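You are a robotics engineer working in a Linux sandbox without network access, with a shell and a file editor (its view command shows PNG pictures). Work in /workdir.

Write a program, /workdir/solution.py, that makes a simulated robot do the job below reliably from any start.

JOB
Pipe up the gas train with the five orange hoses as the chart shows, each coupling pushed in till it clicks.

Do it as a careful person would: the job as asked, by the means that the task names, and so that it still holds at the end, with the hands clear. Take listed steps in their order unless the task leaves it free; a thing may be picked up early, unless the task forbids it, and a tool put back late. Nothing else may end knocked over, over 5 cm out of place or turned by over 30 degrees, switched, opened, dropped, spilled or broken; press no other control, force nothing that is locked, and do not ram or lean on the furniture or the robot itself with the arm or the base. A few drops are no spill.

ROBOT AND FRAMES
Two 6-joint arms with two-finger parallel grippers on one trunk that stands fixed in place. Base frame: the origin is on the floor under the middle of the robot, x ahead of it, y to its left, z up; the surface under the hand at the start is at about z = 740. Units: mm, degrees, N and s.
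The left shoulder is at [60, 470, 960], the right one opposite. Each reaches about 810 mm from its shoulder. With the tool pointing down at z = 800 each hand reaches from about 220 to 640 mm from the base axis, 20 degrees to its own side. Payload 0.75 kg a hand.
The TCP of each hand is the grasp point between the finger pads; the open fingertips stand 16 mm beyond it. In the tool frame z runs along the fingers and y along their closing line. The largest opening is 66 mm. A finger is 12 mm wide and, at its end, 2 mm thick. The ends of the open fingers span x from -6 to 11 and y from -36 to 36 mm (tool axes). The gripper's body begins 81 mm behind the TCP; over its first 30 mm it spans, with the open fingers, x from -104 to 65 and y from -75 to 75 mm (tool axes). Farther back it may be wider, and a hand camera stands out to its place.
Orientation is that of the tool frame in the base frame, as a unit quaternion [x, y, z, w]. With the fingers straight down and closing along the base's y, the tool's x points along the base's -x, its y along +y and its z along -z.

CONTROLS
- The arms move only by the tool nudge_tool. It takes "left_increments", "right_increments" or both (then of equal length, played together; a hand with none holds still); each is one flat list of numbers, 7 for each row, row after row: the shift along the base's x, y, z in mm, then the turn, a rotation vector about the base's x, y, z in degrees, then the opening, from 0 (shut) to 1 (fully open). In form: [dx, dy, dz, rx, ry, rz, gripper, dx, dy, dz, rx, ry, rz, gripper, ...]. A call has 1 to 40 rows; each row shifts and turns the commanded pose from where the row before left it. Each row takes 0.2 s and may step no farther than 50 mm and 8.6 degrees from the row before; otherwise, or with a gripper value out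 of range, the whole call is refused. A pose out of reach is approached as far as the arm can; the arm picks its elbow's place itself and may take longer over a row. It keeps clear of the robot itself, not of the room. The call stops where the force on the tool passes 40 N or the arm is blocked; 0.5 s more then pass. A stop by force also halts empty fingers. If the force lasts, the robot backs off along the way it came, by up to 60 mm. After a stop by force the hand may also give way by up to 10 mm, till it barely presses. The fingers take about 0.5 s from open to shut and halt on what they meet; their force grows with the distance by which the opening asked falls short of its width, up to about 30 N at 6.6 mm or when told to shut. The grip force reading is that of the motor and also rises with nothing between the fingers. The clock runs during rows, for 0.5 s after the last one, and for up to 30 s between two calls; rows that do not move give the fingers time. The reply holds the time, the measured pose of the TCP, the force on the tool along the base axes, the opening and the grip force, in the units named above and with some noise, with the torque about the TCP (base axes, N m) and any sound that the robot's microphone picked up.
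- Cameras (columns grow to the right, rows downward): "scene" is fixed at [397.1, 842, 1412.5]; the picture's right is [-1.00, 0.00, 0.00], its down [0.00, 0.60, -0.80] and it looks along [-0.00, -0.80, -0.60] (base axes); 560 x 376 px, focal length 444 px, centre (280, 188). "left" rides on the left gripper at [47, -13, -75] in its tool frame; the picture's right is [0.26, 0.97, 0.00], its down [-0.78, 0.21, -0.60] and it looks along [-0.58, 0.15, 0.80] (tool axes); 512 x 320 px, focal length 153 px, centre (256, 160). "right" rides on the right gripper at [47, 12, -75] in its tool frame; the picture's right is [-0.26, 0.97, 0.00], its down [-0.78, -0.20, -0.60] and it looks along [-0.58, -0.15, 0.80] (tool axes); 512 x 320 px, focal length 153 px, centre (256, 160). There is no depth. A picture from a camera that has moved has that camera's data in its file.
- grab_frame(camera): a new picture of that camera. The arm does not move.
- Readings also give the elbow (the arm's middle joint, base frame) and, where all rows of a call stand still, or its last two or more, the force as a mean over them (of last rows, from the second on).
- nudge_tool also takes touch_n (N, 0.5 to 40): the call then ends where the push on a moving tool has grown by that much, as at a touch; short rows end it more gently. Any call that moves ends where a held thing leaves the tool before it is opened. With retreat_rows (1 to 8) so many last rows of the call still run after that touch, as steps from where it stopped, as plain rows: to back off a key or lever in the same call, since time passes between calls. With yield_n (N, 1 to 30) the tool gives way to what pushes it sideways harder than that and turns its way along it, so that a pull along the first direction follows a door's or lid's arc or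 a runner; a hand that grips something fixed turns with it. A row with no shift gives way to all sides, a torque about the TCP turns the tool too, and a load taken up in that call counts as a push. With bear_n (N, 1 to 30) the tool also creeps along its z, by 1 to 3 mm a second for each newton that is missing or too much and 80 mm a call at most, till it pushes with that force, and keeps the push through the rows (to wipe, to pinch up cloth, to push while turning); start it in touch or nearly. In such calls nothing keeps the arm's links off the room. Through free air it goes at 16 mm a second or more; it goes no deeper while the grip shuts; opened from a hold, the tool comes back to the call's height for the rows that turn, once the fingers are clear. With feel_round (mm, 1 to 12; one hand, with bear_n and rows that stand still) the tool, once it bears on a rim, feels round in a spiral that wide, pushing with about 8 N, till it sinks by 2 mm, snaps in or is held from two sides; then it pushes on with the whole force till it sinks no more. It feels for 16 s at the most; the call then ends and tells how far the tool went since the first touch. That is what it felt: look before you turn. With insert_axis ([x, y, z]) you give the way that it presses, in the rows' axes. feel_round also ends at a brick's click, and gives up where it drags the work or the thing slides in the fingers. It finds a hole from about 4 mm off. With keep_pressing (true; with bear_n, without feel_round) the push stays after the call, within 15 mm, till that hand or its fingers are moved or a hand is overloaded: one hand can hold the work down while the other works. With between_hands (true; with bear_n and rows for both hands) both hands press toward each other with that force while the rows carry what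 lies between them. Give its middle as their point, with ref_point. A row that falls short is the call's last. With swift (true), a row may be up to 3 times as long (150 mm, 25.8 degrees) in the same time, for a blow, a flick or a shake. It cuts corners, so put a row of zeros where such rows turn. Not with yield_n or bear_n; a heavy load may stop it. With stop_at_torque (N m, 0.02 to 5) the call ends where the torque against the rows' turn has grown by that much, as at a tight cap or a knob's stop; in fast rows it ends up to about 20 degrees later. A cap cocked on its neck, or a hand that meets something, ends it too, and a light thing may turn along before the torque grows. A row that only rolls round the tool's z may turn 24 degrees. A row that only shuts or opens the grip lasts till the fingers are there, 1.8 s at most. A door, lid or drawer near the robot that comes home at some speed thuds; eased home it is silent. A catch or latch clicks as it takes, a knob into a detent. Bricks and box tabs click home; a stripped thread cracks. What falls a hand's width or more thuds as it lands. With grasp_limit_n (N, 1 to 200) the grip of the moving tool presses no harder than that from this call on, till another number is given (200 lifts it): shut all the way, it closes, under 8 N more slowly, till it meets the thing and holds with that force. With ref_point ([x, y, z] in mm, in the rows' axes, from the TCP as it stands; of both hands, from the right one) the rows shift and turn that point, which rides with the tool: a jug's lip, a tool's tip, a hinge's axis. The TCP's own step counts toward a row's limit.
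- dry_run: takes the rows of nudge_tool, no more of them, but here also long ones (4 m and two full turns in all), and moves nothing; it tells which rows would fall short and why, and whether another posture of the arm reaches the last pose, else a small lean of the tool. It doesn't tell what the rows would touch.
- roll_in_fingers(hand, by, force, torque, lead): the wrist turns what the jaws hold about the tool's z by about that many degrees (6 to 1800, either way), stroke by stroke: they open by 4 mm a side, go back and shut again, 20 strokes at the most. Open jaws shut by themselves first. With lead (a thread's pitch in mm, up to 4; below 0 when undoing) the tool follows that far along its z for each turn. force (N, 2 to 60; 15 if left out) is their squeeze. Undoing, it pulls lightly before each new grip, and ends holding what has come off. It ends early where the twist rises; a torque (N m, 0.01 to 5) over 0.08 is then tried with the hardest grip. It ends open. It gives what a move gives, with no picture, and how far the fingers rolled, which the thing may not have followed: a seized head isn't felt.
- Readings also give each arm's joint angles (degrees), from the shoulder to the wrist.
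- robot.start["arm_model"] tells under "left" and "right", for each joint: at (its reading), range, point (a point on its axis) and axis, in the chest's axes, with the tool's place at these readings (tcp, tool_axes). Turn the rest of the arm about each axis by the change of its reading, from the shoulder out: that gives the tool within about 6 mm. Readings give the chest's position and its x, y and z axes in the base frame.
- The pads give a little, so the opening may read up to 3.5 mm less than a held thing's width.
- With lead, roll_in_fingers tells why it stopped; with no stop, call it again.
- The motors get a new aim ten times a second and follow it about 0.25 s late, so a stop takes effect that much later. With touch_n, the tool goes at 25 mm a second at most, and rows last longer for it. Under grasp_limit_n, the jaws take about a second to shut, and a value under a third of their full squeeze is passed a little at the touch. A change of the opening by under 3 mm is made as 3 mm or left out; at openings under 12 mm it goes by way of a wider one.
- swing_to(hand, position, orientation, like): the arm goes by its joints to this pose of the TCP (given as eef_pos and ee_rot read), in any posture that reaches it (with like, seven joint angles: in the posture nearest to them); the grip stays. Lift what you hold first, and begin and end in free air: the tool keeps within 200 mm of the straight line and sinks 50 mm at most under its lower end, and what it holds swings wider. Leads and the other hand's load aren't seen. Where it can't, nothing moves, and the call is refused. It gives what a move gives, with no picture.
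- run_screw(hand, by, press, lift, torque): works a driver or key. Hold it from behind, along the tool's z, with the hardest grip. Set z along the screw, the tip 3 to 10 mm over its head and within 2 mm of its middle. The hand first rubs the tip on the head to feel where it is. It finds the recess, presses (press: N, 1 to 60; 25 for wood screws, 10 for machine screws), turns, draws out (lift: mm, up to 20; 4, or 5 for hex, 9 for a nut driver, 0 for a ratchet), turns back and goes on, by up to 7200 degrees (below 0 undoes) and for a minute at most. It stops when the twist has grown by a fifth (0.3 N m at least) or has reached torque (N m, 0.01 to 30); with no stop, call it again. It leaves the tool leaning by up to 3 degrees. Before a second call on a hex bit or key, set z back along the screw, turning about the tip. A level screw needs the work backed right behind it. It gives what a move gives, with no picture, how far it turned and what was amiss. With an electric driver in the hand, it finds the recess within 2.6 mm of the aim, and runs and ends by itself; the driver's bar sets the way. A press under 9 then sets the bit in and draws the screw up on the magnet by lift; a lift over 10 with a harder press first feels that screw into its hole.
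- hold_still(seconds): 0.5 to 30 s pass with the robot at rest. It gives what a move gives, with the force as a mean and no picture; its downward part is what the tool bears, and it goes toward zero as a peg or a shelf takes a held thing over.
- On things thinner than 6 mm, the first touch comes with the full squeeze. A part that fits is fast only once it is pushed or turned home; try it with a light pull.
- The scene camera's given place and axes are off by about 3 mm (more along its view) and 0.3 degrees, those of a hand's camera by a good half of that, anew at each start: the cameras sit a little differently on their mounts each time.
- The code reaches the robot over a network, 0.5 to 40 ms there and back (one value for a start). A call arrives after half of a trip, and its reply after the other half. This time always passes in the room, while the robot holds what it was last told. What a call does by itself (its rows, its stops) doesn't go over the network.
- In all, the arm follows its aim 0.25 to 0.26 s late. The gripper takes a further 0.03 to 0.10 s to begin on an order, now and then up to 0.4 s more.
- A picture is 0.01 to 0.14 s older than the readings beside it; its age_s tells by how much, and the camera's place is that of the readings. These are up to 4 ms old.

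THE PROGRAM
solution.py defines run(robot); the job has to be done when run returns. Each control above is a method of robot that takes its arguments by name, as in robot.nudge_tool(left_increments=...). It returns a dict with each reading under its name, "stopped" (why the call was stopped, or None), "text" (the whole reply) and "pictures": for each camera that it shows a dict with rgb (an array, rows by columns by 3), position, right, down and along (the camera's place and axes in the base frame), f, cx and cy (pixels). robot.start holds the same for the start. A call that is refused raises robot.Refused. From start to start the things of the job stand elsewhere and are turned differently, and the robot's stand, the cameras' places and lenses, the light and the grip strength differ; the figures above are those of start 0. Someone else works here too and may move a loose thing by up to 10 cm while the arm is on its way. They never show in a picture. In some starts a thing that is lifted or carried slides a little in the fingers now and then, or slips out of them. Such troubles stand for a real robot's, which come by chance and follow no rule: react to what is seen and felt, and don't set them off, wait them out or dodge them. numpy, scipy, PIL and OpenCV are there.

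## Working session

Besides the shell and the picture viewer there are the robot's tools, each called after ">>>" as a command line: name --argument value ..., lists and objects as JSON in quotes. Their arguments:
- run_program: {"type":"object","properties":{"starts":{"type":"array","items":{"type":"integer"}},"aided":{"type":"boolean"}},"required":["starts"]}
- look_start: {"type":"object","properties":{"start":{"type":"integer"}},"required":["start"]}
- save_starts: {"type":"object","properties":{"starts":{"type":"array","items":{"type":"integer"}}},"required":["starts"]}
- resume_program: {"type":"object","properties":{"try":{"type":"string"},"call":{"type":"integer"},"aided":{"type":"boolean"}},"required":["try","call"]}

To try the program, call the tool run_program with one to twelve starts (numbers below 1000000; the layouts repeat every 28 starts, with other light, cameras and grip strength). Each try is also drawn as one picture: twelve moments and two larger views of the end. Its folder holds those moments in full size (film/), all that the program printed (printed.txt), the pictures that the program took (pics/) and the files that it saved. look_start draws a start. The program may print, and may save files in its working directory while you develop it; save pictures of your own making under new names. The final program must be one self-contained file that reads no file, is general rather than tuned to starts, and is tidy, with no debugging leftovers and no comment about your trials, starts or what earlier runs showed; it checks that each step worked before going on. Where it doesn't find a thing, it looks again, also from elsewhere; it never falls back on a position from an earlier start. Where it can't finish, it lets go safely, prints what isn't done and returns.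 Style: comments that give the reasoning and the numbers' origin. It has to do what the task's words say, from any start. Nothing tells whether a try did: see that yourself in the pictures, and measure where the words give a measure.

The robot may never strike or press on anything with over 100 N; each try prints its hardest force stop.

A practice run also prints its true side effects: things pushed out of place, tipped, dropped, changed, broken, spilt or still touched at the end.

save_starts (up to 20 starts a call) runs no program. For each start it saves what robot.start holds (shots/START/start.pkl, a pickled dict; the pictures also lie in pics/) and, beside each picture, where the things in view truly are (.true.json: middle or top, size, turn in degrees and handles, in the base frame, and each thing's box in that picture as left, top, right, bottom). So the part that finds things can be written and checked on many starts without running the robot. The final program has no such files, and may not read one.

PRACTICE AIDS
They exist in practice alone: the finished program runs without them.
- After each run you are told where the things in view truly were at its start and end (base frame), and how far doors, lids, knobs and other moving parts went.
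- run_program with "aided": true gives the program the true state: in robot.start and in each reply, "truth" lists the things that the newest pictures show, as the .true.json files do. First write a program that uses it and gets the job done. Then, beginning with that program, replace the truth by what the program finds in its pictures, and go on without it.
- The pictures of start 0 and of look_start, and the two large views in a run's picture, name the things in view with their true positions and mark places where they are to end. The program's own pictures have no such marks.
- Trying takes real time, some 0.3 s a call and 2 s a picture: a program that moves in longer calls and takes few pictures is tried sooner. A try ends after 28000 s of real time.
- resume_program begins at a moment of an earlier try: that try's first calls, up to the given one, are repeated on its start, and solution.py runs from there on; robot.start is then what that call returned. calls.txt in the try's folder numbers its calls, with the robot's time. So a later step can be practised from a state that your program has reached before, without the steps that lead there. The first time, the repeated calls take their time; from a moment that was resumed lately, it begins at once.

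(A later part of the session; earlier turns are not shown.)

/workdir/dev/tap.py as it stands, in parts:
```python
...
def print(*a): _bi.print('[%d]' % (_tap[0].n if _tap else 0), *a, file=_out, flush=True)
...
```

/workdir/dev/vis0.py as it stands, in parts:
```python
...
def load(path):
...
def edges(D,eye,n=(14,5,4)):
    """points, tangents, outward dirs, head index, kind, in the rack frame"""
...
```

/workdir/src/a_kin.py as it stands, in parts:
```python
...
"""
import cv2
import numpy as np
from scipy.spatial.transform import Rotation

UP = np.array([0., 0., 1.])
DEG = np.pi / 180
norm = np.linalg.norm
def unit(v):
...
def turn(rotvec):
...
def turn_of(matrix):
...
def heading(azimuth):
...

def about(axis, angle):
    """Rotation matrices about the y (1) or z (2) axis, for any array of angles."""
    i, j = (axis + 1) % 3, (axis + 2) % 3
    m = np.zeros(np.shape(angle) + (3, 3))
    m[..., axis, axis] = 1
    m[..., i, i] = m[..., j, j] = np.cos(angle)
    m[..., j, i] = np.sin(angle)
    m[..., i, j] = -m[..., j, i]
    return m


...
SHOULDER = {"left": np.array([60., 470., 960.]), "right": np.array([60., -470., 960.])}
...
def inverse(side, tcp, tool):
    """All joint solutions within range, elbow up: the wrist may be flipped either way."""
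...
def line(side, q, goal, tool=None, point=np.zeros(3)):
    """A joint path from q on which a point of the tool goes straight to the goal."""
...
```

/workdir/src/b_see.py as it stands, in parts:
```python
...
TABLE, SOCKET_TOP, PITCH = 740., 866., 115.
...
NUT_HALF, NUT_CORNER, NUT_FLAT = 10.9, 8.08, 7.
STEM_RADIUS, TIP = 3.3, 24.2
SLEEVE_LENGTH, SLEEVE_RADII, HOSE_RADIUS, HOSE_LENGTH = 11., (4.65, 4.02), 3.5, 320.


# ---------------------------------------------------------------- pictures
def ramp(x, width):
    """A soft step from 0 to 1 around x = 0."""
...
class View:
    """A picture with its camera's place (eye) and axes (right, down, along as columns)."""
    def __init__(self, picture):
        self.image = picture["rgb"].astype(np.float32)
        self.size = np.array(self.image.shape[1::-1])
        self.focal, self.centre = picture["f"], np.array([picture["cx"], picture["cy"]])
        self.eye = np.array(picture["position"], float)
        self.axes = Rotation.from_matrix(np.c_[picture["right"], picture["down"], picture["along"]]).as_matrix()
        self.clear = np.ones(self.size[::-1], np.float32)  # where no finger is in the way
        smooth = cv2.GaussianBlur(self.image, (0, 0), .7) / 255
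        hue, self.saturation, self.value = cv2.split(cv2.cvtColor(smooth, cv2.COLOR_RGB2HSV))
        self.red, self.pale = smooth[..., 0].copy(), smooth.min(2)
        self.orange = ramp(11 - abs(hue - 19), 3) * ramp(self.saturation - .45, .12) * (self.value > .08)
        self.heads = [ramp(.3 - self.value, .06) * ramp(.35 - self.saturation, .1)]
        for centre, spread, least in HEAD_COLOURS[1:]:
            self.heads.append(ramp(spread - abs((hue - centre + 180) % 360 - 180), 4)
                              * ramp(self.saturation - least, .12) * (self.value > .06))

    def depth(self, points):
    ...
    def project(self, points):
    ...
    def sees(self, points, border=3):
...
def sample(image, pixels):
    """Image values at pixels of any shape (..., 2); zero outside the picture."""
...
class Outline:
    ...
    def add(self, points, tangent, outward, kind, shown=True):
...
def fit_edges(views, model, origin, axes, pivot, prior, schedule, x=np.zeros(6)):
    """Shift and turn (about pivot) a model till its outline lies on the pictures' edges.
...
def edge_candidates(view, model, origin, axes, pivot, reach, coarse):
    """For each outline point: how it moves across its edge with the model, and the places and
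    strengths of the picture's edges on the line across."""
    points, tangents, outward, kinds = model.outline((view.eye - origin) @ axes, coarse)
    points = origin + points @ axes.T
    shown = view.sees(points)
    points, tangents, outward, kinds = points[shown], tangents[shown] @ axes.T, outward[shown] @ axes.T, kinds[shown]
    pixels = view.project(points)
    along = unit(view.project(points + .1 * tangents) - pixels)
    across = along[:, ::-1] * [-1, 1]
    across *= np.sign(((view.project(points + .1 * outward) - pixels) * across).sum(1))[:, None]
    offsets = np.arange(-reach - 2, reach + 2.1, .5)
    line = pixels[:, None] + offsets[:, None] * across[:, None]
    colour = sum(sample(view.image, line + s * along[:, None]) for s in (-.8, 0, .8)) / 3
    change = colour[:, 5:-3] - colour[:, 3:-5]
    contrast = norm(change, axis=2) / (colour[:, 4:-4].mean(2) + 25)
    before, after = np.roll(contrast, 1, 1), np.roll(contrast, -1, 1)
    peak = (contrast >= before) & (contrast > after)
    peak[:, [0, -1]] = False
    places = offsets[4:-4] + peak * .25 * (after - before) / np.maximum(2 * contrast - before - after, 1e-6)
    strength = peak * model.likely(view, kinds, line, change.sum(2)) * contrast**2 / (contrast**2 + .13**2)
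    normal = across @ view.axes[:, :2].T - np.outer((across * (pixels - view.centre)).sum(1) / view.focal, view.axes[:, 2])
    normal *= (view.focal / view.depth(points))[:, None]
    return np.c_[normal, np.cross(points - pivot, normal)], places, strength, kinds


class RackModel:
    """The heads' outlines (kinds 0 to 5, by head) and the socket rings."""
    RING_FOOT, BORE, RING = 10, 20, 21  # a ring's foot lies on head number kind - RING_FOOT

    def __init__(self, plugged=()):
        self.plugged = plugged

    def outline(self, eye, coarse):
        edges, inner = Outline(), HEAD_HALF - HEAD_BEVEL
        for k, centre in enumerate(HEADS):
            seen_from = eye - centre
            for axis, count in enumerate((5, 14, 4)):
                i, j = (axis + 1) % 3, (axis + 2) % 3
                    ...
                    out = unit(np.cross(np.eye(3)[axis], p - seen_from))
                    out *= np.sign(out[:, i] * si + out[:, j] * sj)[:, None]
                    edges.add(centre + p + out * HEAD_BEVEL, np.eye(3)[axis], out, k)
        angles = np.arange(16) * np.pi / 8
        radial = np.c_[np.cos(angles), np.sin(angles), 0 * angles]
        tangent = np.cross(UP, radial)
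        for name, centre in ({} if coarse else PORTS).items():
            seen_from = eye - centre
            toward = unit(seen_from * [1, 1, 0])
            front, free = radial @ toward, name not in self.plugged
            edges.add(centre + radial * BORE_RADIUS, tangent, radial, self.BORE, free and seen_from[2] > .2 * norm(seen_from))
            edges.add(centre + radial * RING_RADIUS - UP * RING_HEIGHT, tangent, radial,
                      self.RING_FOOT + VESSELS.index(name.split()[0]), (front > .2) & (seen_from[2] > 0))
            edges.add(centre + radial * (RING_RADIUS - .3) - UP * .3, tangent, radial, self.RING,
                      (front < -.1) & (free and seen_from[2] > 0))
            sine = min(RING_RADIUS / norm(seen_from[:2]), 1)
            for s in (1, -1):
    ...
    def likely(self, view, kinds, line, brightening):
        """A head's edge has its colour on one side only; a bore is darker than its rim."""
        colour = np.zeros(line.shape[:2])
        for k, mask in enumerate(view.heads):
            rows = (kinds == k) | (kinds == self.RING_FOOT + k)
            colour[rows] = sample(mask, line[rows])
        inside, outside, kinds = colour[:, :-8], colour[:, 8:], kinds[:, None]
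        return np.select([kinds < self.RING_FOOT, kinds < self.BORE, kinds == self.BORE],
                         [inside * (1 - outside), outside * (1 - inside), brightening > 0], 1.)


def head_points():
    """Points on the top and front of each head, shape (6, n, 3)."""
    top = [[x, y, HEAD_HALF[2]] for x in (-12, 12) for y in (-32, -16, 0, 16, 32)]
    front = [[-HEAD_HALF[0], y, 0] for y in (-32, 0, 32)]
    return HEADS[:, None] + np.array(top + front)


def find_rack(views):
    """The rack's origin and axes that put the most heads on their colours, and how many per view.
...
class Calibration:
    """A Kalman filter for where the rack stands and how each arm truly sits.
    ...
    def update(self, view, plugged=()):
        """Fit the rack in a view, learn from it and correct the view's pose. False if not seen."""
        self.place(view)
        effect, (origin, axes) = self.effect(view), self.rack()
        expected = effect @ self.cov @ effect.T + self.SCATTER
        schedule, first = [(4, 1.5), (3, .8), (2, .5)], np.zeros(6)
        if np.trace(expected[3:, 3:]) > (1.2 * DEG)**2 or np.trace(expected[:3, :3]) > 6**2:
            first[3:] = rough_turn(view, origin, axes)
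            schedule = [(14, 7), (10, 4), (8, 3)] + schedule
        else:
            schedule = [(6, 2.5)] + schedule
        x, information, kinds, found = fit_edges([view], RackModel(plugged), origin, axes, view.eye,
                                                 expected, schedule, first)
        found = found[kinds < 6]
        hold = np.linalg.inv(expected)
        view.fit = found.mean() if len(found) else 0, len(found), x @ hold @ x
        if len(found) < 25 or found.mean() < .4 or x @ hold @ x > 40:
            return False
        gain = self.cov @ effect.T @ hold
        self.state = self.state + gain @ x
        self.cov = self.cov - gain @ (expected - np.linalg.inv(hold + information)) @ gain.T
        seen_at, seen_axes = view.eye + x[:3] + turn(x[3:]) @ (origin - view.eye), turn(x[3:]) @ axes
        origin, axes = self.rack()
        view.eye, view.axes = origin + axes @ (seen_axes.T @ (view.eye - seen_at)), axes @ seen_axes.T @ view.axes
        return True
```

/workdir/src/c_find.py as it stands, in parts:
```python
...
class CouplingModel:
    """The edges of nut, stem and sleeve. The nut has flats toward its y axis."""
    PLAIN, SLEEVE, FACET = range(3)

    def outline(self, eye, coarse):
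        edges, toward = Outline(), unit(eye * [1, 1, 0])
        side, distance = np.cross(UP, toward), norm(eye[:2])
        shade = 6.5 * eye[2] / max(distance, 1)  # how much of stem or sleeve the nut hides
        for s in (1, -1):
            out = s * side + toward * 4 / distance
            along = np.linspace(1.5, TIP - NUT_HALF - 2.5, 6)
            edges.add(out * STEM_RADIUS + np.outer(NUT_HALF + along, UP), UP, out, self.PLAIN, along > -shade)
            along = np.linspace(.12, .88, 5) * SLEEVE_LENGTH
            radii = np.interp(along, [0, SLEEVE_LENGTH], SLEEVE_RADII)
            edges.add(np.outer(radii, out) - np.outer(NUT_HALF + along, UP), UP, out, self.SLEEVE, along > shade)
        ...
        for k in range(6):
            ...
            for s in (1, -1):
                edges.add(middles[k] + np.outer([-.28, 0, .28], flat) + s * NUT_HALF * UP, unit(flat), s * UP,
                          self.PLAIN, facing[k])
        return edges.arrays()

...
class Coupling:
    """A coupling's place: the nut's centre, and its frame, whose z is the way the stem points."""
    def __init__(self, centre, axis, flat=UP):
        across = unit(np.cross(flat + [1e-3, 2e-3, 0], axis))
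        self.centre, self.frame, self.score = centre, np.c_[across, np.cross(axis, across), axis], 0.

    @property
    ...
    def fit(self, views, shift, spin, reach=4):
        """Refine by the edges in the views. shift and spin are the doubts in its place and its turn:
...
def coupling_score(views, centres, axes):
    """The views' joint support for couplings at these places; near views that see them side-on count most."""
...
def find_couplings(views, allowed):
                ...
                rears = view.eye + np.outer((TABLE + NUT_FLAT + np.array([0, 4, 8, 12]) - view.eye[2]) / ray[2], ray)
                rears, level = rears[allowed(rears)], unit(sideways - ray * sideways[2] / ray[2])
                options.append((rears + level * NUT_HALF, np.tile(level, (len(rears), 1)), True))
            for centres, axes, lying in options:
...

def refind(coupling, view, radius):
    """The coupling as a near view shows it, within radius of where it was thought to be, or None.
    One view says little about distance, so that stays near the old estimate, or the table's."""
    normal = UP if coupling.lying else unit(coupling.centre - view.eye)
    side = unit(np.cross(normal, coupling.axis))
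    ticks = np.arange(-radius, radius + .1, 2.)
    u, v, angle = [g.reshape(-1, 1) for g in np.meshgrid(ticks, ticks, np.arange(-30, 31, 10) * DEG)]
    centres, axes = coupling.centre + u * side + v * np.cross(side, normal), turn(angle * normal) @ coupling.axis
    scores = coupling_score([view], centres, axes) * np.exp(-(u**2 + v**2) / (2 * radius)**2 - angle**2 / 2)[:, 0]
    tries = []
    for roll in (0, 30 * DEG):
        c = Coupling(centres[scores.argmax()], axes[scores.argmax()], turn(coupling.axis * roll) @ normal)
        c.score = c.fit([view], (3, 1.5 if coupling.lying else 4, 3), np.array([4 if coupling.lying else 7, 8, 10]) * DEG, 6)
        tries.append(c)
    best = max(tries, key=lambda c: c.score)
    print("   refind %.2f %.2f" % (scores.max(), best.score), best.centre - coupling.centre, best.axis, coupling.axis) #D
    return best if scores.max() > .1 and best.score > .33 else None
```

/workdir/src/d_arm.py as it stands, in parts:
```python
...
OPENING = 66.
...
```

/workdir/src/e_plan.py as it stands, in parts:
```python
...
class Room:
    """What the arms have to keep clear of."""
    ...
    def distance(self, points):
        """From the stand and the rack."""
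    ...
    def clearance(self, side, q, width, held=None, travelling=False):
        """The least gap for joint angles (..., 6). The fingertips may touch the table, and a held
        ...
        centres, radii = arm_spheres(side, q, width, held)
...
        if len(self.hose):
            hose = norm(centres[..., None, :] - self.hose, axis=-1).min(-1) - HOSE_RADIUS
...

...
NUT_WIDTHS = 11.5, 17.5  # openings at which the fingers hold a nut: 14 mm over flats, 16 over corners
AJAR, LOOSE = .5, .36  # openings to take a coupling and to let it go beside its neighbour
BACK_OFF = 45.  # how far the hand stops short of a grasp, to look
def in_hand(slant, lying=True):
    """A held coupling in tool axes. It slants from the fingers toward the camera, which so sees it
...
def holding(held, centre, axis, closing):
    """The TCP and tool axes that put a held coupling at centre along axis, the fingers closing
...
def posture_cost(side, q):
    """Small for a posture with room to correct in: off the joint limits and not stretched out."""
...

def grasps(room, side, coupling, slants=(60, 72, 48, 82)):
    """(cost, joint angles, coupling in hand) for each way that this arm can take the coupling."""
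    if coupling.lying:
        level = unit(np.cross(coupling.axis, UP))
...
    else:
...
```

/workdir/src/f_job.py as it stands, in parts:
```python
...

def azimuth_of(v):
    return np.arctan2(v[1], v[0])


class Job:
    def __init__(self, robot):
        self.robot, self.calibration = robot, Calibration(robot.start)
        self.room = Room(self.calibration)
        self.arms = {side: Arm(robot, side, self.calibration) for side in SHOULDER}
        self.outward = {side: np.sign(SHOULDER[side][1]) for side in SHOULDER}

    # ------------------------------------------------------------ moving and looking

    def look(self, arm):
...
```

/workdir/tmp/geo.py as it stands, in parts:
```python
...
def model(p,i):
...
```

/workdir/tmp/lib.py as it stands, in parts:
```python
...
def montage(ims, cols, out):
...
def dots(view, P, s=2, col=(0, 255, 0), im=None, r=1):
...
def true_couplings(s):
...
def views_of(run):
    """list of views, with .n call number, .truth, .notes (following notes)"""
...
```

View /workdir/tmp/a.png

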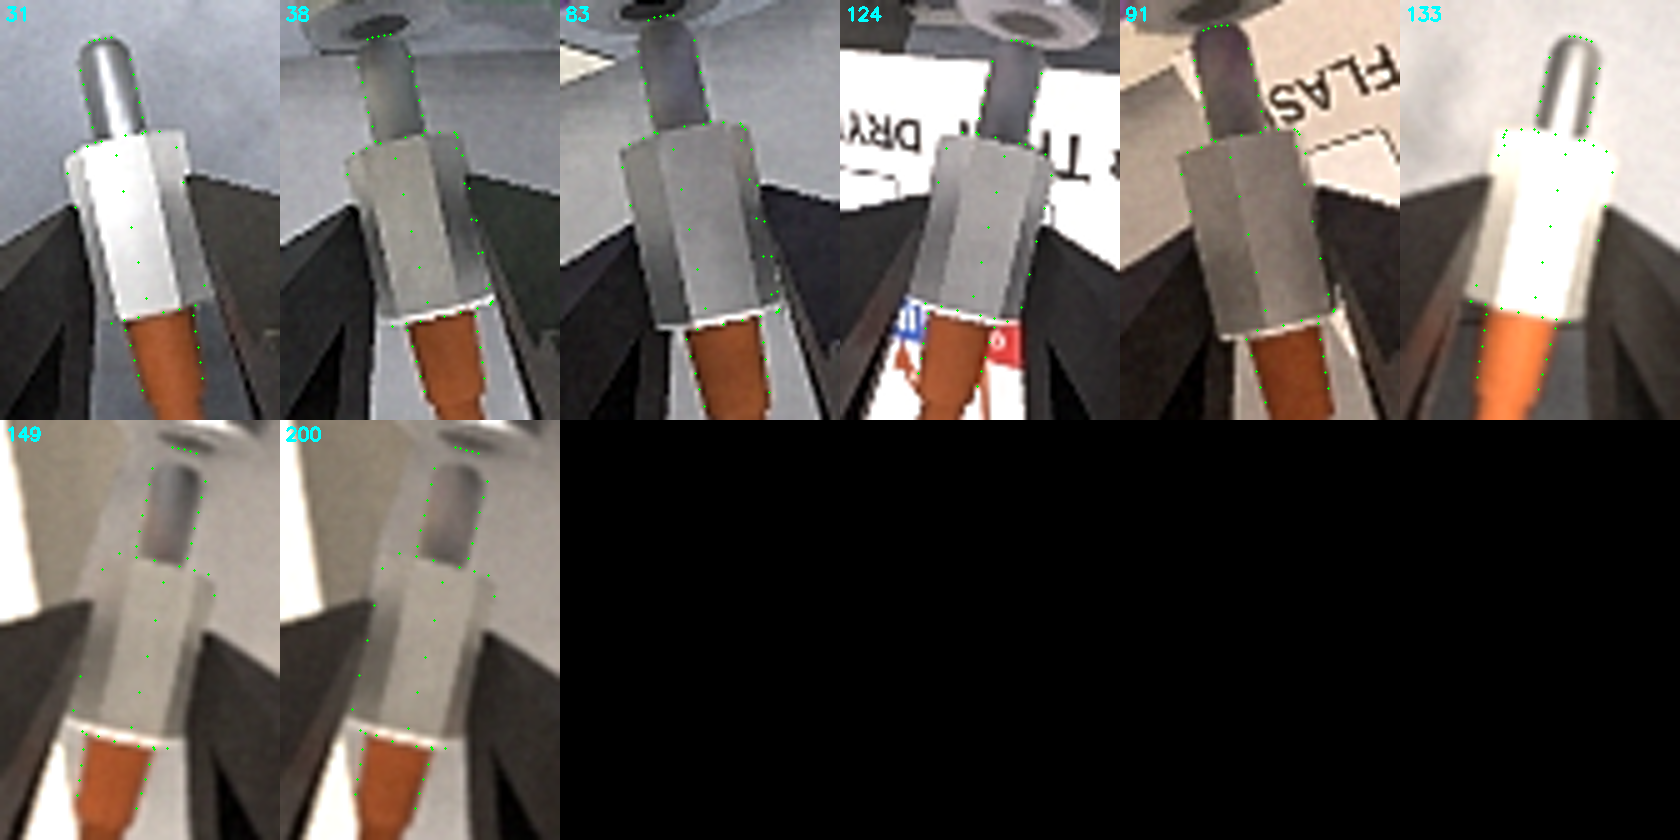

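```bash
cd /workdir && python - <<'E'
s=open('src/b_see.py').read()
s=s.replace("(contrast**2 + .13**2)","(contrast**2 + model.FAINT**2)")
s=s.replace("""    RING_FOOT, BORE, RING = 10, 20, 21  # a ring's foot lies on head number kind - RING_FOOT
""","""    RING_FOOT, BORE, RING = 10, 20, 21  # a ring's foot lies on head number kind - RING_FOOT
    FAINT = .12  # an edge with this change of colour per pixel counts half
""")
open('src/b_see.py','w').write(s)
s=open('src/c_find.py').read()
s=s.replace("""    PLAIN, SLEEVE, FACET = range(3)
""","""    PLAIN, SLEEVE, FACET = range(3)
    FAINT = .08  # in the hand's shadow the nut is nearly as grey as the table
""")
s=s.replace("""                edges.add(middles[k] + np.outer([-.28, 0, .28], flat) + s * NUT_HALF * UP, unit(flat), s * UP,
                          self.PLAIN, facing[k])
""","""                points = middles[k] + np.outer([-.28, 0, .28], flat) + s * NUT_HALF * UP
                far_rim = (s * eye[2] > NUT_HALF) & (abs(points @ side) > SLEEVE_RADII[0] + .5)
                edges.add(points, unit(flat), s * UP, self.PLAIN, facing[k] | far_rim)
""")
s+='''

def trace(views, start, way, allowed):
    """Follow a hose in the views from a nut's rear face to its other coupling.

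    A beam search lays smooth curves of the hose's length, 10 mm at a time, and keeps those that run
    on orange in most views. Returns the curve, the coupling and how well the views bear them out.
    """
    step, beam = 10., 500
    gaps = [cv2.distanceTransform((view.orange < .3).astype(np.uint8), cv2.DIST_L2, 3) for view in views]
    bends = np.array([[0., 0.]] + [heading(k * 2 * np.pi / count)[:2] * size
                                   for size, count in ((.12, 6), (.27, 10), (.5, 12)) for k in range(count)])

    def misfit(points):
        """0 on the hose and 1 well off it, over the views; what a view can't see counts half."""
        return np.mean([np.where(view.sees(points), np.minimum(
            sample(gap, view.project(points)) * view.depth(points) / view.focal / 5, 1), .5)
            for view, gap in zip(views, gaps)], 0)

    curves, ways, costs, best = np.array([[start, start + way * step]]), np.array([way]), np.zeros(1), (np.inf,)
    for count in range(2, int((HOSE_LENGTH + 70) / step)):
        side = unit(np.cross(ways, [.36, .48, .8]))
        onward = unit(ways[:, None] + bends[:, :1] * side[:, None] + bends[:, 1:] * np.cross(ways, side)[:, None])
        points = curves[:, -1:] + step * onward
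        total = costs[:, None] + misfit(points) + .9 * (bends**2).sum(1) + np.maximum(TABLE + 2 - points[..., 2], 0) / 3
        points, onward, total = points.reshape(-1, 3), onward.reshape(-1, 3), total.ravel()
        order = np.argsort(total)[:beam * 8]
        cells = np.c_[points[order] / 4, onward[order] * 4].round()  # alike curves would crowd out the rest
        order = order[np.sort(np.unique(cells, axis=0, return_index=True)[1])[:beam]]
        curves = np.concatenate([curves[order // len(bends)], points[order, None]], 1)
        ways, costs = onward[order], total[order]
        for past in (-3, 0, 3) if count * step > HOSE_LENGTH - 10 else ():
            centres = curves[:, -1] + ways * (NUT_HALF + past)
            support = coupling_score(views, centres, ways) * allowed(centres)
            merit = costs / count - .4 * support
            k = merit.argmin()
            best = min(best, (merit[k], curves[k], Coupling(centres[k], ways[k]), support[k]), key=lambda b: b[0])
    _, curve, end, support = best
    end.fit(views, 3, np.array([8, 8, 10]) * DEG)
    end.score = support
    return curve, end, 1 - misfit(curve).mean()
'''
open('src/c_find.py','w').write(s)
E
cat > tmp/tr.py <<'E'
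exec(open('/workdir/tmp/lib.py').read())
ims=[]
for run in sys.argv[1:]:
    V=views_of(run)
    for i,v in enumerate(V):
        for n in v.notes:
            if n['note']=='hang':
                j=next(k for k in range(i+1,len(V)) if any(m['note']=='hang end' for m in V[k].notes));vs=V[i+1:j+1]
                t=time.time();curve,end,q=trace(vs,n['top']+UP*21.8,UP,lambda p:p[...,2]<860)
                T=[t_ for t_ in vs[-1].truth if t_['name']=='hose coupling'];k=min(T,key=lambda t_:norm(t_['centre']-end.centre))
                print(run,n['port'],len(curve),'q %.2f s %.2f'%(q,end.score),end.centre,end.axis,end.centre-k['centre'],k['tilt'],'%.1fs'%(time.time()-t))
                for w in (vs[1],vs[-2],vs[-1]): ims.append(dots(w,curve,1,r=1)[:320,:512])
montage(ims,3,'tmp/a.png')
E
python tmp/tr.py 014_start0 014_start22
```

```text
014_start0 FLASK OUT 36 q 0.89 s 0.68 [447.96 -84.73 763.44] [-0.15  0.28 -0.95] [-4.04 -9.73  0.44] 20 0.6s
014_start0 NITROGEN OUT 35 q 0.92 s 0.66 [470.58 164.31 766.16] [-0.31 -0.14 -0.94] [-2.42 -7.69  3.16] 21 0.6s
014_start0 WASHER OUT 35 q 0.89 s 0.60 [454.04  22.3  764.68] [-0.17 -0.32 -0.93] [-3.96 -7.7   1.68] 21 0.6s
014_start22 FLASK OUT 36 q 0.93 s 0.62 [ 412.67 -224.65  764.48] [-0.29  0.24 -0.93] [6.67 2.35 0.48] 24 0.6s
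014_start22 NITROGEN OUT 36 q 0.71 s 0.60 [373.06  52.31 761.7 ] [-0.18 -0.24 -0.95] [ 4.06  2.31 -1.3 ] 20 0.6s
```

```bash
cd /workdir && python - <<'E'
s=open('src/b_see.py').read()
s=s.replace("self.heads = [ramp(.3 - self.value, .06) * ramp(.35 - self.saturation, .1)]","self.heads = [ramp(.45 - self.value, .1) * ramp(.35 - self.saturation, .1)]")
a=s.index('        """A head\'s edge has its colour');b=s.index('def head_points')
s=s[:a]+'''        """A head's edge has its colour on one side only; black, and a bore, are the darker side."""
        colour = np.zeros(line.shape[:2])
        for k, mask in enumerate(view.heads):
            rows = (kinds == k) | (kinds == self.RING_FOOT + k)
            colour[rows] = sample(mask, line[rows])
        inside, outside, kinds = colour[:, :-8], colour[:, 8:], kinds[:, None]
        return np.select([kinds == 0, kinds < self.RING_FOOT, kinds == self.RING_FOOT, kinds < self.BORE, kinds == self.BORE],
                         [inside * (brightening > 0), inside * (1 - outside), outside * (brightening < 0),
                          outside * (1 - inside), brightening > 0], 1.)


'''+s[b:]
s=s.replace("found.mean() < .4 or","found.mean() < .36 or")
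open('src/b_see.py','w').write(s)

s=open('src/c_find.py').read()
a=s.index('def refind');b=s.index('def trace')
s=s[:a]+'''def refind(coupling, view, radius):
    """The coupling as a near view shows it, within radius of where it was thought to be, or None.
    One view says little about distance, so that stays near the old estimate, or the table's."""
    normal = UP if coupling.lying else unit(coupling.centre - view.eye)
    side = unit(np.cross(normal, coupling.axis))
    ticks = np.arange(-radius, radius + .1, 2.)
    u, v, angle = [g.reshape(-1, 1) for g in np.meshgrid(ticks, ticks, np.arange(-30, 31, 10) * DEG)]
    centres, axes = coupling.centre + u * side + v * np.cross(side, normal), turn(angle * normal) @ coupling.axis
    scores = coupling_score([view], centres, axes) * np.exp(-(u**2 + v**2) / (2 * radius)**2 - angle**2 / 2)[:, 0]
    best = scores.argmax()
    tries = []
    for centre, axis, spin, handicap in ((coupling.centre, coupling.axis, 3, 0), (centres[best], axes[best], 8, .06)):
        for roll in (0, 30 * DEG):
            c = Coupling(centre, axis, turn(axis * roll) @ normal)
            edges = c.fit([view], (2.5, 1.5 if coupling.lying else 2.5, 2.5), np.array([3, spin, 8]) * DEG, 6)
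            support = coupling_score([view], c.centre, c.axis)
            c.score = (edges + .5 * support - handicap) * (support > .08)
            tries.append(c)
    best = max(tries, key=lambda c: c.score)
    print("   refind %.2f" % scores.max(), [round(c.score, 2) for c in tries], best.centre - coupling.centre, best.axis, coupling.axis) #D
    return best if best.score > .5 else None


'''+s[b:]
s=s.replace("int((HOSE_LENGTH + 70) / step)","int((HOSE_LENGTH + 60) / step)").replace("count * step > HOSE_LENGTH - 10","count * step > HOSE_LENGTH")
open('src/c_find.py','w').write(s)

s=open('src/e_plan.py').read()
s=s.replace("AJAR, LOOSE = .5, .36","AJAR, LOOSE = .44, .36")
s=s.replace("""        gaps = np.minimum(self.distance(centres), centres[..., 2] - TABLE + np.where(radii < 6, 0 if travelling else 14, 0))
""","""        floor = TABLE + np.select([radii > 12, radii < 6], [10, 0 if travelling else -14], 0)
        gaps = np.minimum(self.distance(centres), centres[..., 2] - floor)
""")
s=s[:s.index('def grasps')]+'''class Grasp(NamedTuple):
    cost: float
    side: str
    q: np.ndarray
    held: Coupling  # in tool axes


def grasps(room, side, coupling):
    """Each way that this arm can take the coupling, best first."""
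    if coupling.lying:
        level = unit(np.cross(coupling.axis, UP))
        ways = [(turn(coupling.axis * roll * DEG) @ level, abs(roll) / 8) for roll in (0, 10, -10, 20, -20, 30, -30)]
    else:
        ways = [(turn(coupling.axis * roll * DEG) @ coupling.frame[:, 0], 0) for roll in range(0, 360, 15)]
    options, backs = [], []
    for slant in (60, 72, 48, 82):
        held = in_hand(slant * DEG, coupling.lying)
        for closing, cost in ways:
            tcp, tool = holding(held, coupling.centre, coupling.axis, closing)
            for q in inverse(side, tcp, tool):
                back = [b for b in inverse(side, tcp - tool[:, 2] * BACK_OFF, tool) if abs(b - q).max() < 50 * DEG]
                if back:
                    options.append(Grasp(cost + abs(slant - 62) / 15 + posture_cost(side, q), side, q, held))
                    backs.append([q, back[0]])
    gaps = room.clearance(side, np.array(backs), AJAR * OPENING).min(1) if options else []
    return sorted([option._replace(cost=option.cost + max(7 - gap, 0) / 3) for option, gap in zip(options, gaps) if gap > 1],
                  key=lambda option: option.cost)


def seats(room, side, held, port):
    """Costs, joint angles and azimuths of the ways that this arm can hold the coupling over the port."""
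    rows, top = [], room.port(port)
    for azimuth in np.arange(-70, 71, 10) * DEG:
        tcp, tool = holding(held, top + UP * NUT_HALF, -UP, heading(azimuth + 90 * DEG))
        for q in inverse(side, tcp, tool):
            for above in inverse(side, tcp + UP * 20, tool):
                if abs(above - q).max() < 40 * DEG:
                    straight_wrist = max(1 - abs(q[4]) / (15 * DEG), 0)
                    rows.append([posture_cost(side, q) + straight_wrist + (azimuth / (70 * DEG))**2, azimuth, *q, *above])
    rows = np.array(rows).reshape(-1, 14)
    gaps = room.clearance(side, rows[:, 2:8], LOOSE * OPENING)
    rows, gaps = rows[gaps > 1.5], gaps[gaps > 1.5]
    return rows[:, 0] + np.maximum(7 - gaps, 0) / 3, rows[:, 8:], rows[:, 1]


def best_seat(options, q, trail=None):
    """The cost and joint angles of the seat that is best reached from q. If the hose is to hang
    toward the azimuth trail, the hand has to come from another side."""
    costs, joints, azimuths = options
    if not len(costs):
        return np.inf, None
    costs = costs + abs(joints - q) @ [.2, .2, .2, .45, .45, .45]
    if trail is not None:
        costs = costs + np.maximum(abs(wrapped(trail - azimuths)) - 95 * DEG, 0) / (20 * DEG)
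    return costs.min(), joints[costs.argmin()]


class Move(NamedTuple):
    """One coupling's way into one port."""
    cost: float = np.inf
    coupling: Coupling = None
    grasp: Grasp = None
    port: str = None
    trail: float = None


class Planner:
    """Weighs the moves that are open with the room as it is now."""
    TRAILS = 138 * DEG, -138 * DEG  # a first end's hose should hang in front of the rack, beside the hand

    def __init__(self, room):
        self.room, self.known = room, {}

    def once(self, key, compute):
        if key not in self.known:
            self.known[key] = compute()
        return self.known[key]

    def move(self, coupling, port, trail=None):
        best = Move()
        for side in SHOULDER:
            for grasp in self.once((side, coupling), lambda: grasps(self.room, side, coupling))[:40]:
                options = self.once((side, port, *grasp.held.centre), lambda: seats(self.room, side, grasp.held, port))
                cost = grasp.cost + best_seat(options, grasp.q, trail)[0]
                if cost < best.cost:
                    best = Move(cost, coupling, grasp, port, trail)
        return best

    def first_move(self, coupling, pair):
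        """The best way to begin a pair with this coupling, with an eye on the hose's other end."""
        moves = []
        for port, other in (pair, pair[::-1]):
            top = self.room.port(port)
            natural = azimuth_of(coupling.centre - coupling.axis * SPAN - top)
            for trail in self.TRAILS:
                later = self.once((port, trail), lambda: self.move(hanging(top, trail)[1], other).cost)
                move = self.move(coupling, port, trail)
                moves.append(move._replace(cost=move.cost + later + 1.5 * abs(wrapped(natural - trail))))
        return min(moves, key=lambda move: move.cost)

    def begin(self, couplings, pairs):
        """For each hose and pair the best first move; then the moves of the best share-out of
        hoses among pairs, cheapest first. A pair that no hose is left for gets an empty move."""
        hoses = group_into_hoses(couplings)
        table = [[min((move._replace(cost=move.cost + c.trouble) for c in hose for move in [self.first_move(c, pair)]),
                      key=lambda move: move.cost) for hose in hoses] + [Move()] * len(pairs) for pair in pairs]
        rows, columns = linear_sum_assignment([[min(move.cost, 40) for move in row] for row in table])
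        return sorted([(table[i][j], pairs[i]) for i, j in zip(rows, columns)], key=lambda item: item[0].cost)


def hanging(top, azimuth):
    """The curve and free coupling of a hose that is plugged in at top only. As seen in the
    pictures, it arches 100 mm over the socket and stands on its tip some 205 mm away."""
    end = Coupling(top * [1, 1, 0] + heading(azimuth) * 205 + UP * (TABLE + 23), heading(azimuth) * .35 - UP * .937)
    u = np.linspace(0, 1, 30)[:, None]
    knots = [top + UP * 30, top + UP * 170, end.centre - end.axis * 200, end.centre - end.axis * 20]
    return sum(k * w * u**n * (1 - u)**(3 - n) for n, (k, w) in enumerate(zip(knots, (1, 3, 3, 1)))), end


def group_into_hoses(couplings):
    """The couplings in twos that seem to share a hose, which lies about straight; the rest singly."""
    def misfit(a, b):
        along = a.centre - b.centre
        return abs(norm(along) - SPAN) / 25 + 4 * (2 - (a.axis - b.axis) @ unit(along))
    hoses, left = [], list(couplings)
    for a, b in sorted(combinations(couplings, 2), key=lambda two: misfit(*two)):
        if a in left and b in left and misfit(a, b) < 3:
            hoses.append([a, b])
            left = [c for c in left if c not in (a, b)]
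    return hoses + [[c] for c in left]
'''
open('src/e_plan.py','w').write(s)
s=open('src/a_kin.py').read()
s=s.replace("import cv2\nimport numpy as np\n","from itertools import combinations\nfrom typing import NamedTuple\n\nimport cv2\nimport numpy as np\nfrom scipy.optimize import linear_sum_assignment\n")
s=s.replace('''def about(axis''','''def azimuth_of(v):
    return np.arctan2(v[1], v[0])


def wrapped(angle):
    return (angle + np.pi) % (2 * np.pi) - np.pi


def level(v):
    return unit(v * [1, 1, 0])


def about(axis''')
open('src/a_kin.py','w').write(s)
s=open('src/b_see.py').read()
s=s.replace("3.5, 320.\n","3.5, 320.\nSPAN = HOSE_LENGTH + 2 * (SLEEVE_LENGTH + NUT_HALF)  # from nut to nut of a straight hose\n")
s=s.replace("unit(seen_from * [1, 1, 0])","level(seen_from)")
open('src/b_see.py','w').write(s)
s=open('src/c_find.py').read()
s=s.replace("unit(eye * [1, 1, 0])","level(eye)")
s=s.replace("rears, level = rears[allowed(rears)], unit(","rears, flat = rears[allowed(rears)], unit(").replace("(rears + level * NUT_HALF, np.tile(level,","(rears + flat * NUT_HALF, np.tile(flat,")
s=s.replace("""        self.centre, self.frame, self.score = centre, np.c_[across, np.cross(axis, across), axis], 0.
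""","""        self.centre, self.frame = centre, np.c_[across, np.cross(axis, across), axis]
        self.score, self.trouble = 0., 0.  # how surely it is seen, and how awkwardly it lies

    @property
    def tip(self):
        return self.centre + self.axis * TIP
""")
open('src/c_find.py','w').write(s)
s=open('src/e_plan.py').read()
s=s.replace("""        level = unit(np.cross(coupling.axis, UP))
        ways = [(turn(coupling.axis * roll * DEG) @ level,""","""        across = unit(np.cross(coupling.axis, UP))
        ways = [(turn(coupling.axis * roll * DEG) @ across,""")
open('src/e_plan.py','w').write(s)
E
cat > tmp/pl.py <<'E'
exec(open('/workdir/tmp/lib.py').read())
PAIRS = [("NITROGEN OUT", "TRAP IN"), ("TRAP OUT", "WASHER IN"), ("WASHER OUT", "DRYER IN"),("DRYER OUT", "FLASK IN"), ("FLASK OUT", "BUBBLER IN")]
racks={}
for s in range(28):
    st=pickle.load(open('/workdir/shots/%d/start.pkl'%s,'rb'));C=Calibration(st)
    sv=View(st['pictures']['scene']);o,R,sc=find_rack([sv]+[View(st['pictures'][k]) for k in ('left','right')][:0])
    x=fit_edges([sv],RackModel(),o,R,o+UP*850,np.diag([20,20,3,1e-4,1e-4,.05])**2,[(10,4),(8,3),(4,1.5),(3,.8),(2,.5)])[0];o=(o+x[:3])*[1,1,0];racks[s]=o
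    C.begin(o,np.eye(3));room=Room(C)
    cs=[]
    for t_ in true_couplings(s):
        tl=t_['tilt']*DEG;cs.append(Coupling(np.array(t_['centre']),heading((t_['yaw']+90)*DEG)*np.sin(tl)-UP*np.cos(tl)))
    t=time.time();res=Planner(room).begin(cs,PAIRS)
    print(s,o[:2].round(),'%.0f'%((turn_of(R)[2]+x[5])/DEG),'%.1fs'%(time.time()-t),len(group_into_hoses(cs)),' | '.join('%s %.1f %s'%((m.port or p[0])[0]+(m.port or p[0])[-3:],m.cost,m.grasp and m.grasp.side[0]+'%+d'%np.sign(m.trail)) for m,p in res))
pickle.dump(racks,open('tmp/racks.pkl','wb'))
E
python tmp/pl.py
```

```text
0 [557.  65.] 0 0.9s 5 D IN 2.7 r+1 | T IN 2.8 l-1 | TOUT 2.8 l-1 | B IN 3.0 r+1 | DOUT 5.3 l-1
1 [554.  56.] -0 1.0s 5 T IN 2.6 l+1 | WOUT 2.8 l-1 | DOUT 2.9 l-1 | TOUT 3.1 l-1 | B IN 3.6 r+1
2 [552.  65.] 0 1.0s 5 W IN 2.6 l-1 | T IN 2.8 l-1 | D IN 2.8 r+1 | B IN 3.0 r+1 | DOUT 3.2 l-1
3 [503. -96.] -0 0.9s 5 D IN 2.2 r+1 | B IN 2.6 r+1 | T IN 2.7 r+1 | W IN 3.5 l-1 | DOUT 3.8 r-1
4 [551.  10.] -0 0.9s 5 WOUT 2.5 l-1 | DOUT 2.7 l-1 | T IN 2.8 l-1 | B IN 3.1 r+1 | TOUT 4.4 r+1
5 [559. -42.] -0 0.9s 5 D IN 2.7 r+1 | DOUT 2.7 r+1 | T IN 3.4 r+1 | W IN 3.5 l-1 | B IN 5.0 r-1
6 [505.  59.] 1 0.9s 5 T IN 2.4 l+1 | D IN 2.7 r+1 | B IN 2.7 r+1 | W IN 2.8 l-1 | DOUT 3.4 l-1
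7 [561. -39.] -0 1.0s 5 B IN 2.6 r-1 | W IN 2.7 l-1 | T IN 2.8 r+1 | DOUT 3.1 r+1 | WOUT 5.1 l-1
8 [559. -90.] -0 1.0s 5 B IN 2.5 r-1 | T IN 2.8 r+1 | DOUT 3.0 r+1 | W IN 4.1 l-1 | WOUT 4.3 l-1
9 [552.  13.] 0 0.9s 5 B IN 2.7 r+1 | W IN 2.7 l-1 | WOUT 2.8 l-1 | T IN 3.0 l-1 | DOUT 3.3 r+1
10 [498.   6.] 0 1.0s 5 WOUT 2.1 l-1 | TOUT 2.7 r+1 | T IN 2.8 r+1 | DOUT 2.8 l-1 | B IN 3.3 r+1
11 [511.  60.] 0 1.0s 5 T IN 2.7 l+1 | B IN 2.7 r+1 | TOUT 2.8 r+1 | WOUT 4.0 l-1 | DOUT 5.1 l-1
12 [557. -39.] -0 0.9s 5 DOUT 2.6 r+1 | W IN 2.7 l-1 | T IN 2.7 r+1 | B IN 2.7 r+1 | WOUT 3.3 l-1
13 [551.  53.] -0 0.9s 5 W IN 2.6 l+1 | DOUT 2.7 l-1 | WOUT 2.9 l-1 | B IN 3.3 r+1 | NOUT 4.8 l+1
14 [504. -86.] 0 1.0s 5 W IN 2.3 l-1 | DOUT 2.4 r+1 | T IN 2.7 r+1 | B IN 3.0 r-1 | WOUT 5.3 l-1
15 [556.  63.] 0 0.9s 5 B IN 2.6 r+1 | WOUT 2.7 l-1 | NOUT 2.9 l-1 | W IN 3.6 l+1 | DOUT 3.9 l-1
16 [551. -38.] -0 0.9s 5 B IN 2.4 r-1 | T IN 2.5 r+1 | DOUT 2.6 r+1 | TOUT 2.7 r+1 | WOUT 3.0 l-1
17 [515.  61.] 0 0.9s 5 WOUT 2.4 l-1 | DOUT 2.7 l-1 | B IN 2.9 l-1 | W IN 3.3 l+1 | T IN 4.7 l+1
18 [508. -92.] 0 1.0s 5 DOUT 2.3 r-1 | W IN 2.4 l-1 | T IN 3.1 r+1 | B IN 3.1 r-1 | WOUT 3.5 l-1
19 [555. -84.] 1 0.9s 5 D IN 2.3 r+1 | B IN 2.7 r+1 | DOUT 2.9 r+1 | TOUT 4.3 r+1 | T IN 5.4 r+1
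20 [552.  11.] -0 0.9s 5 B IN 2.5 r-1 | T IN 2.7 r+1 | W IN 2.7 l-1 | D IN 3.3 r+1 | DOUT 5.3 l-1
21 [562. -40.] -0 0.9s 5 B IN 2.3 r-1 | W IN 2.6 l-1 | T IN 2.8 r+1 | WOUT 3.1 l-1 | DOUT 4.8 l-1
22 [509. -90.] -0 0.9s 5 TOUT 2.4 r+1 | WOUT 2.8 l-1 | B IN 2.8 r-1 | NOUT 3.0 l-1 | DOUT 3.2 r-1
23 [566.  73.] 0 1.0s 5 W IN 2.8 l-1 | T IN 2.8 l+1 | D IN 3.2 r+1 | DOUT 3.4 l-1 | B IN 3.4 r+1
24 [507.   9.] 0 1.0s 5 B IN 2.4 r+1 | TOUT 2.6 r+1 | T IN 2.7 l-1 | DOUT 2.8 r+1 | WOUT 3.8 l-1
25 [557. -91.] -0 0.9s 5 W IN 2.4 l-1 | T IN 2.7 r+1 | DOUT 2.9 r+1 | B IN 3.0 r-1 | WOUT 3.9 l-1
26 [555. -41.] -0 1.0s 6 FOUT 2.1 r+1 | D IN 2.6 r+1 | TOUT 2.6 r+1 | DOUT 2.7 r+1 | T IN 2.7 r+1
27 [561. -35.] 0 0.9s 5 WOUT 2.6 l-1 | TOUT 2.6 r+1 | B IN 2.7 r-1 | T IN 4.0 r+1 | F IN 5.3 r-1
```

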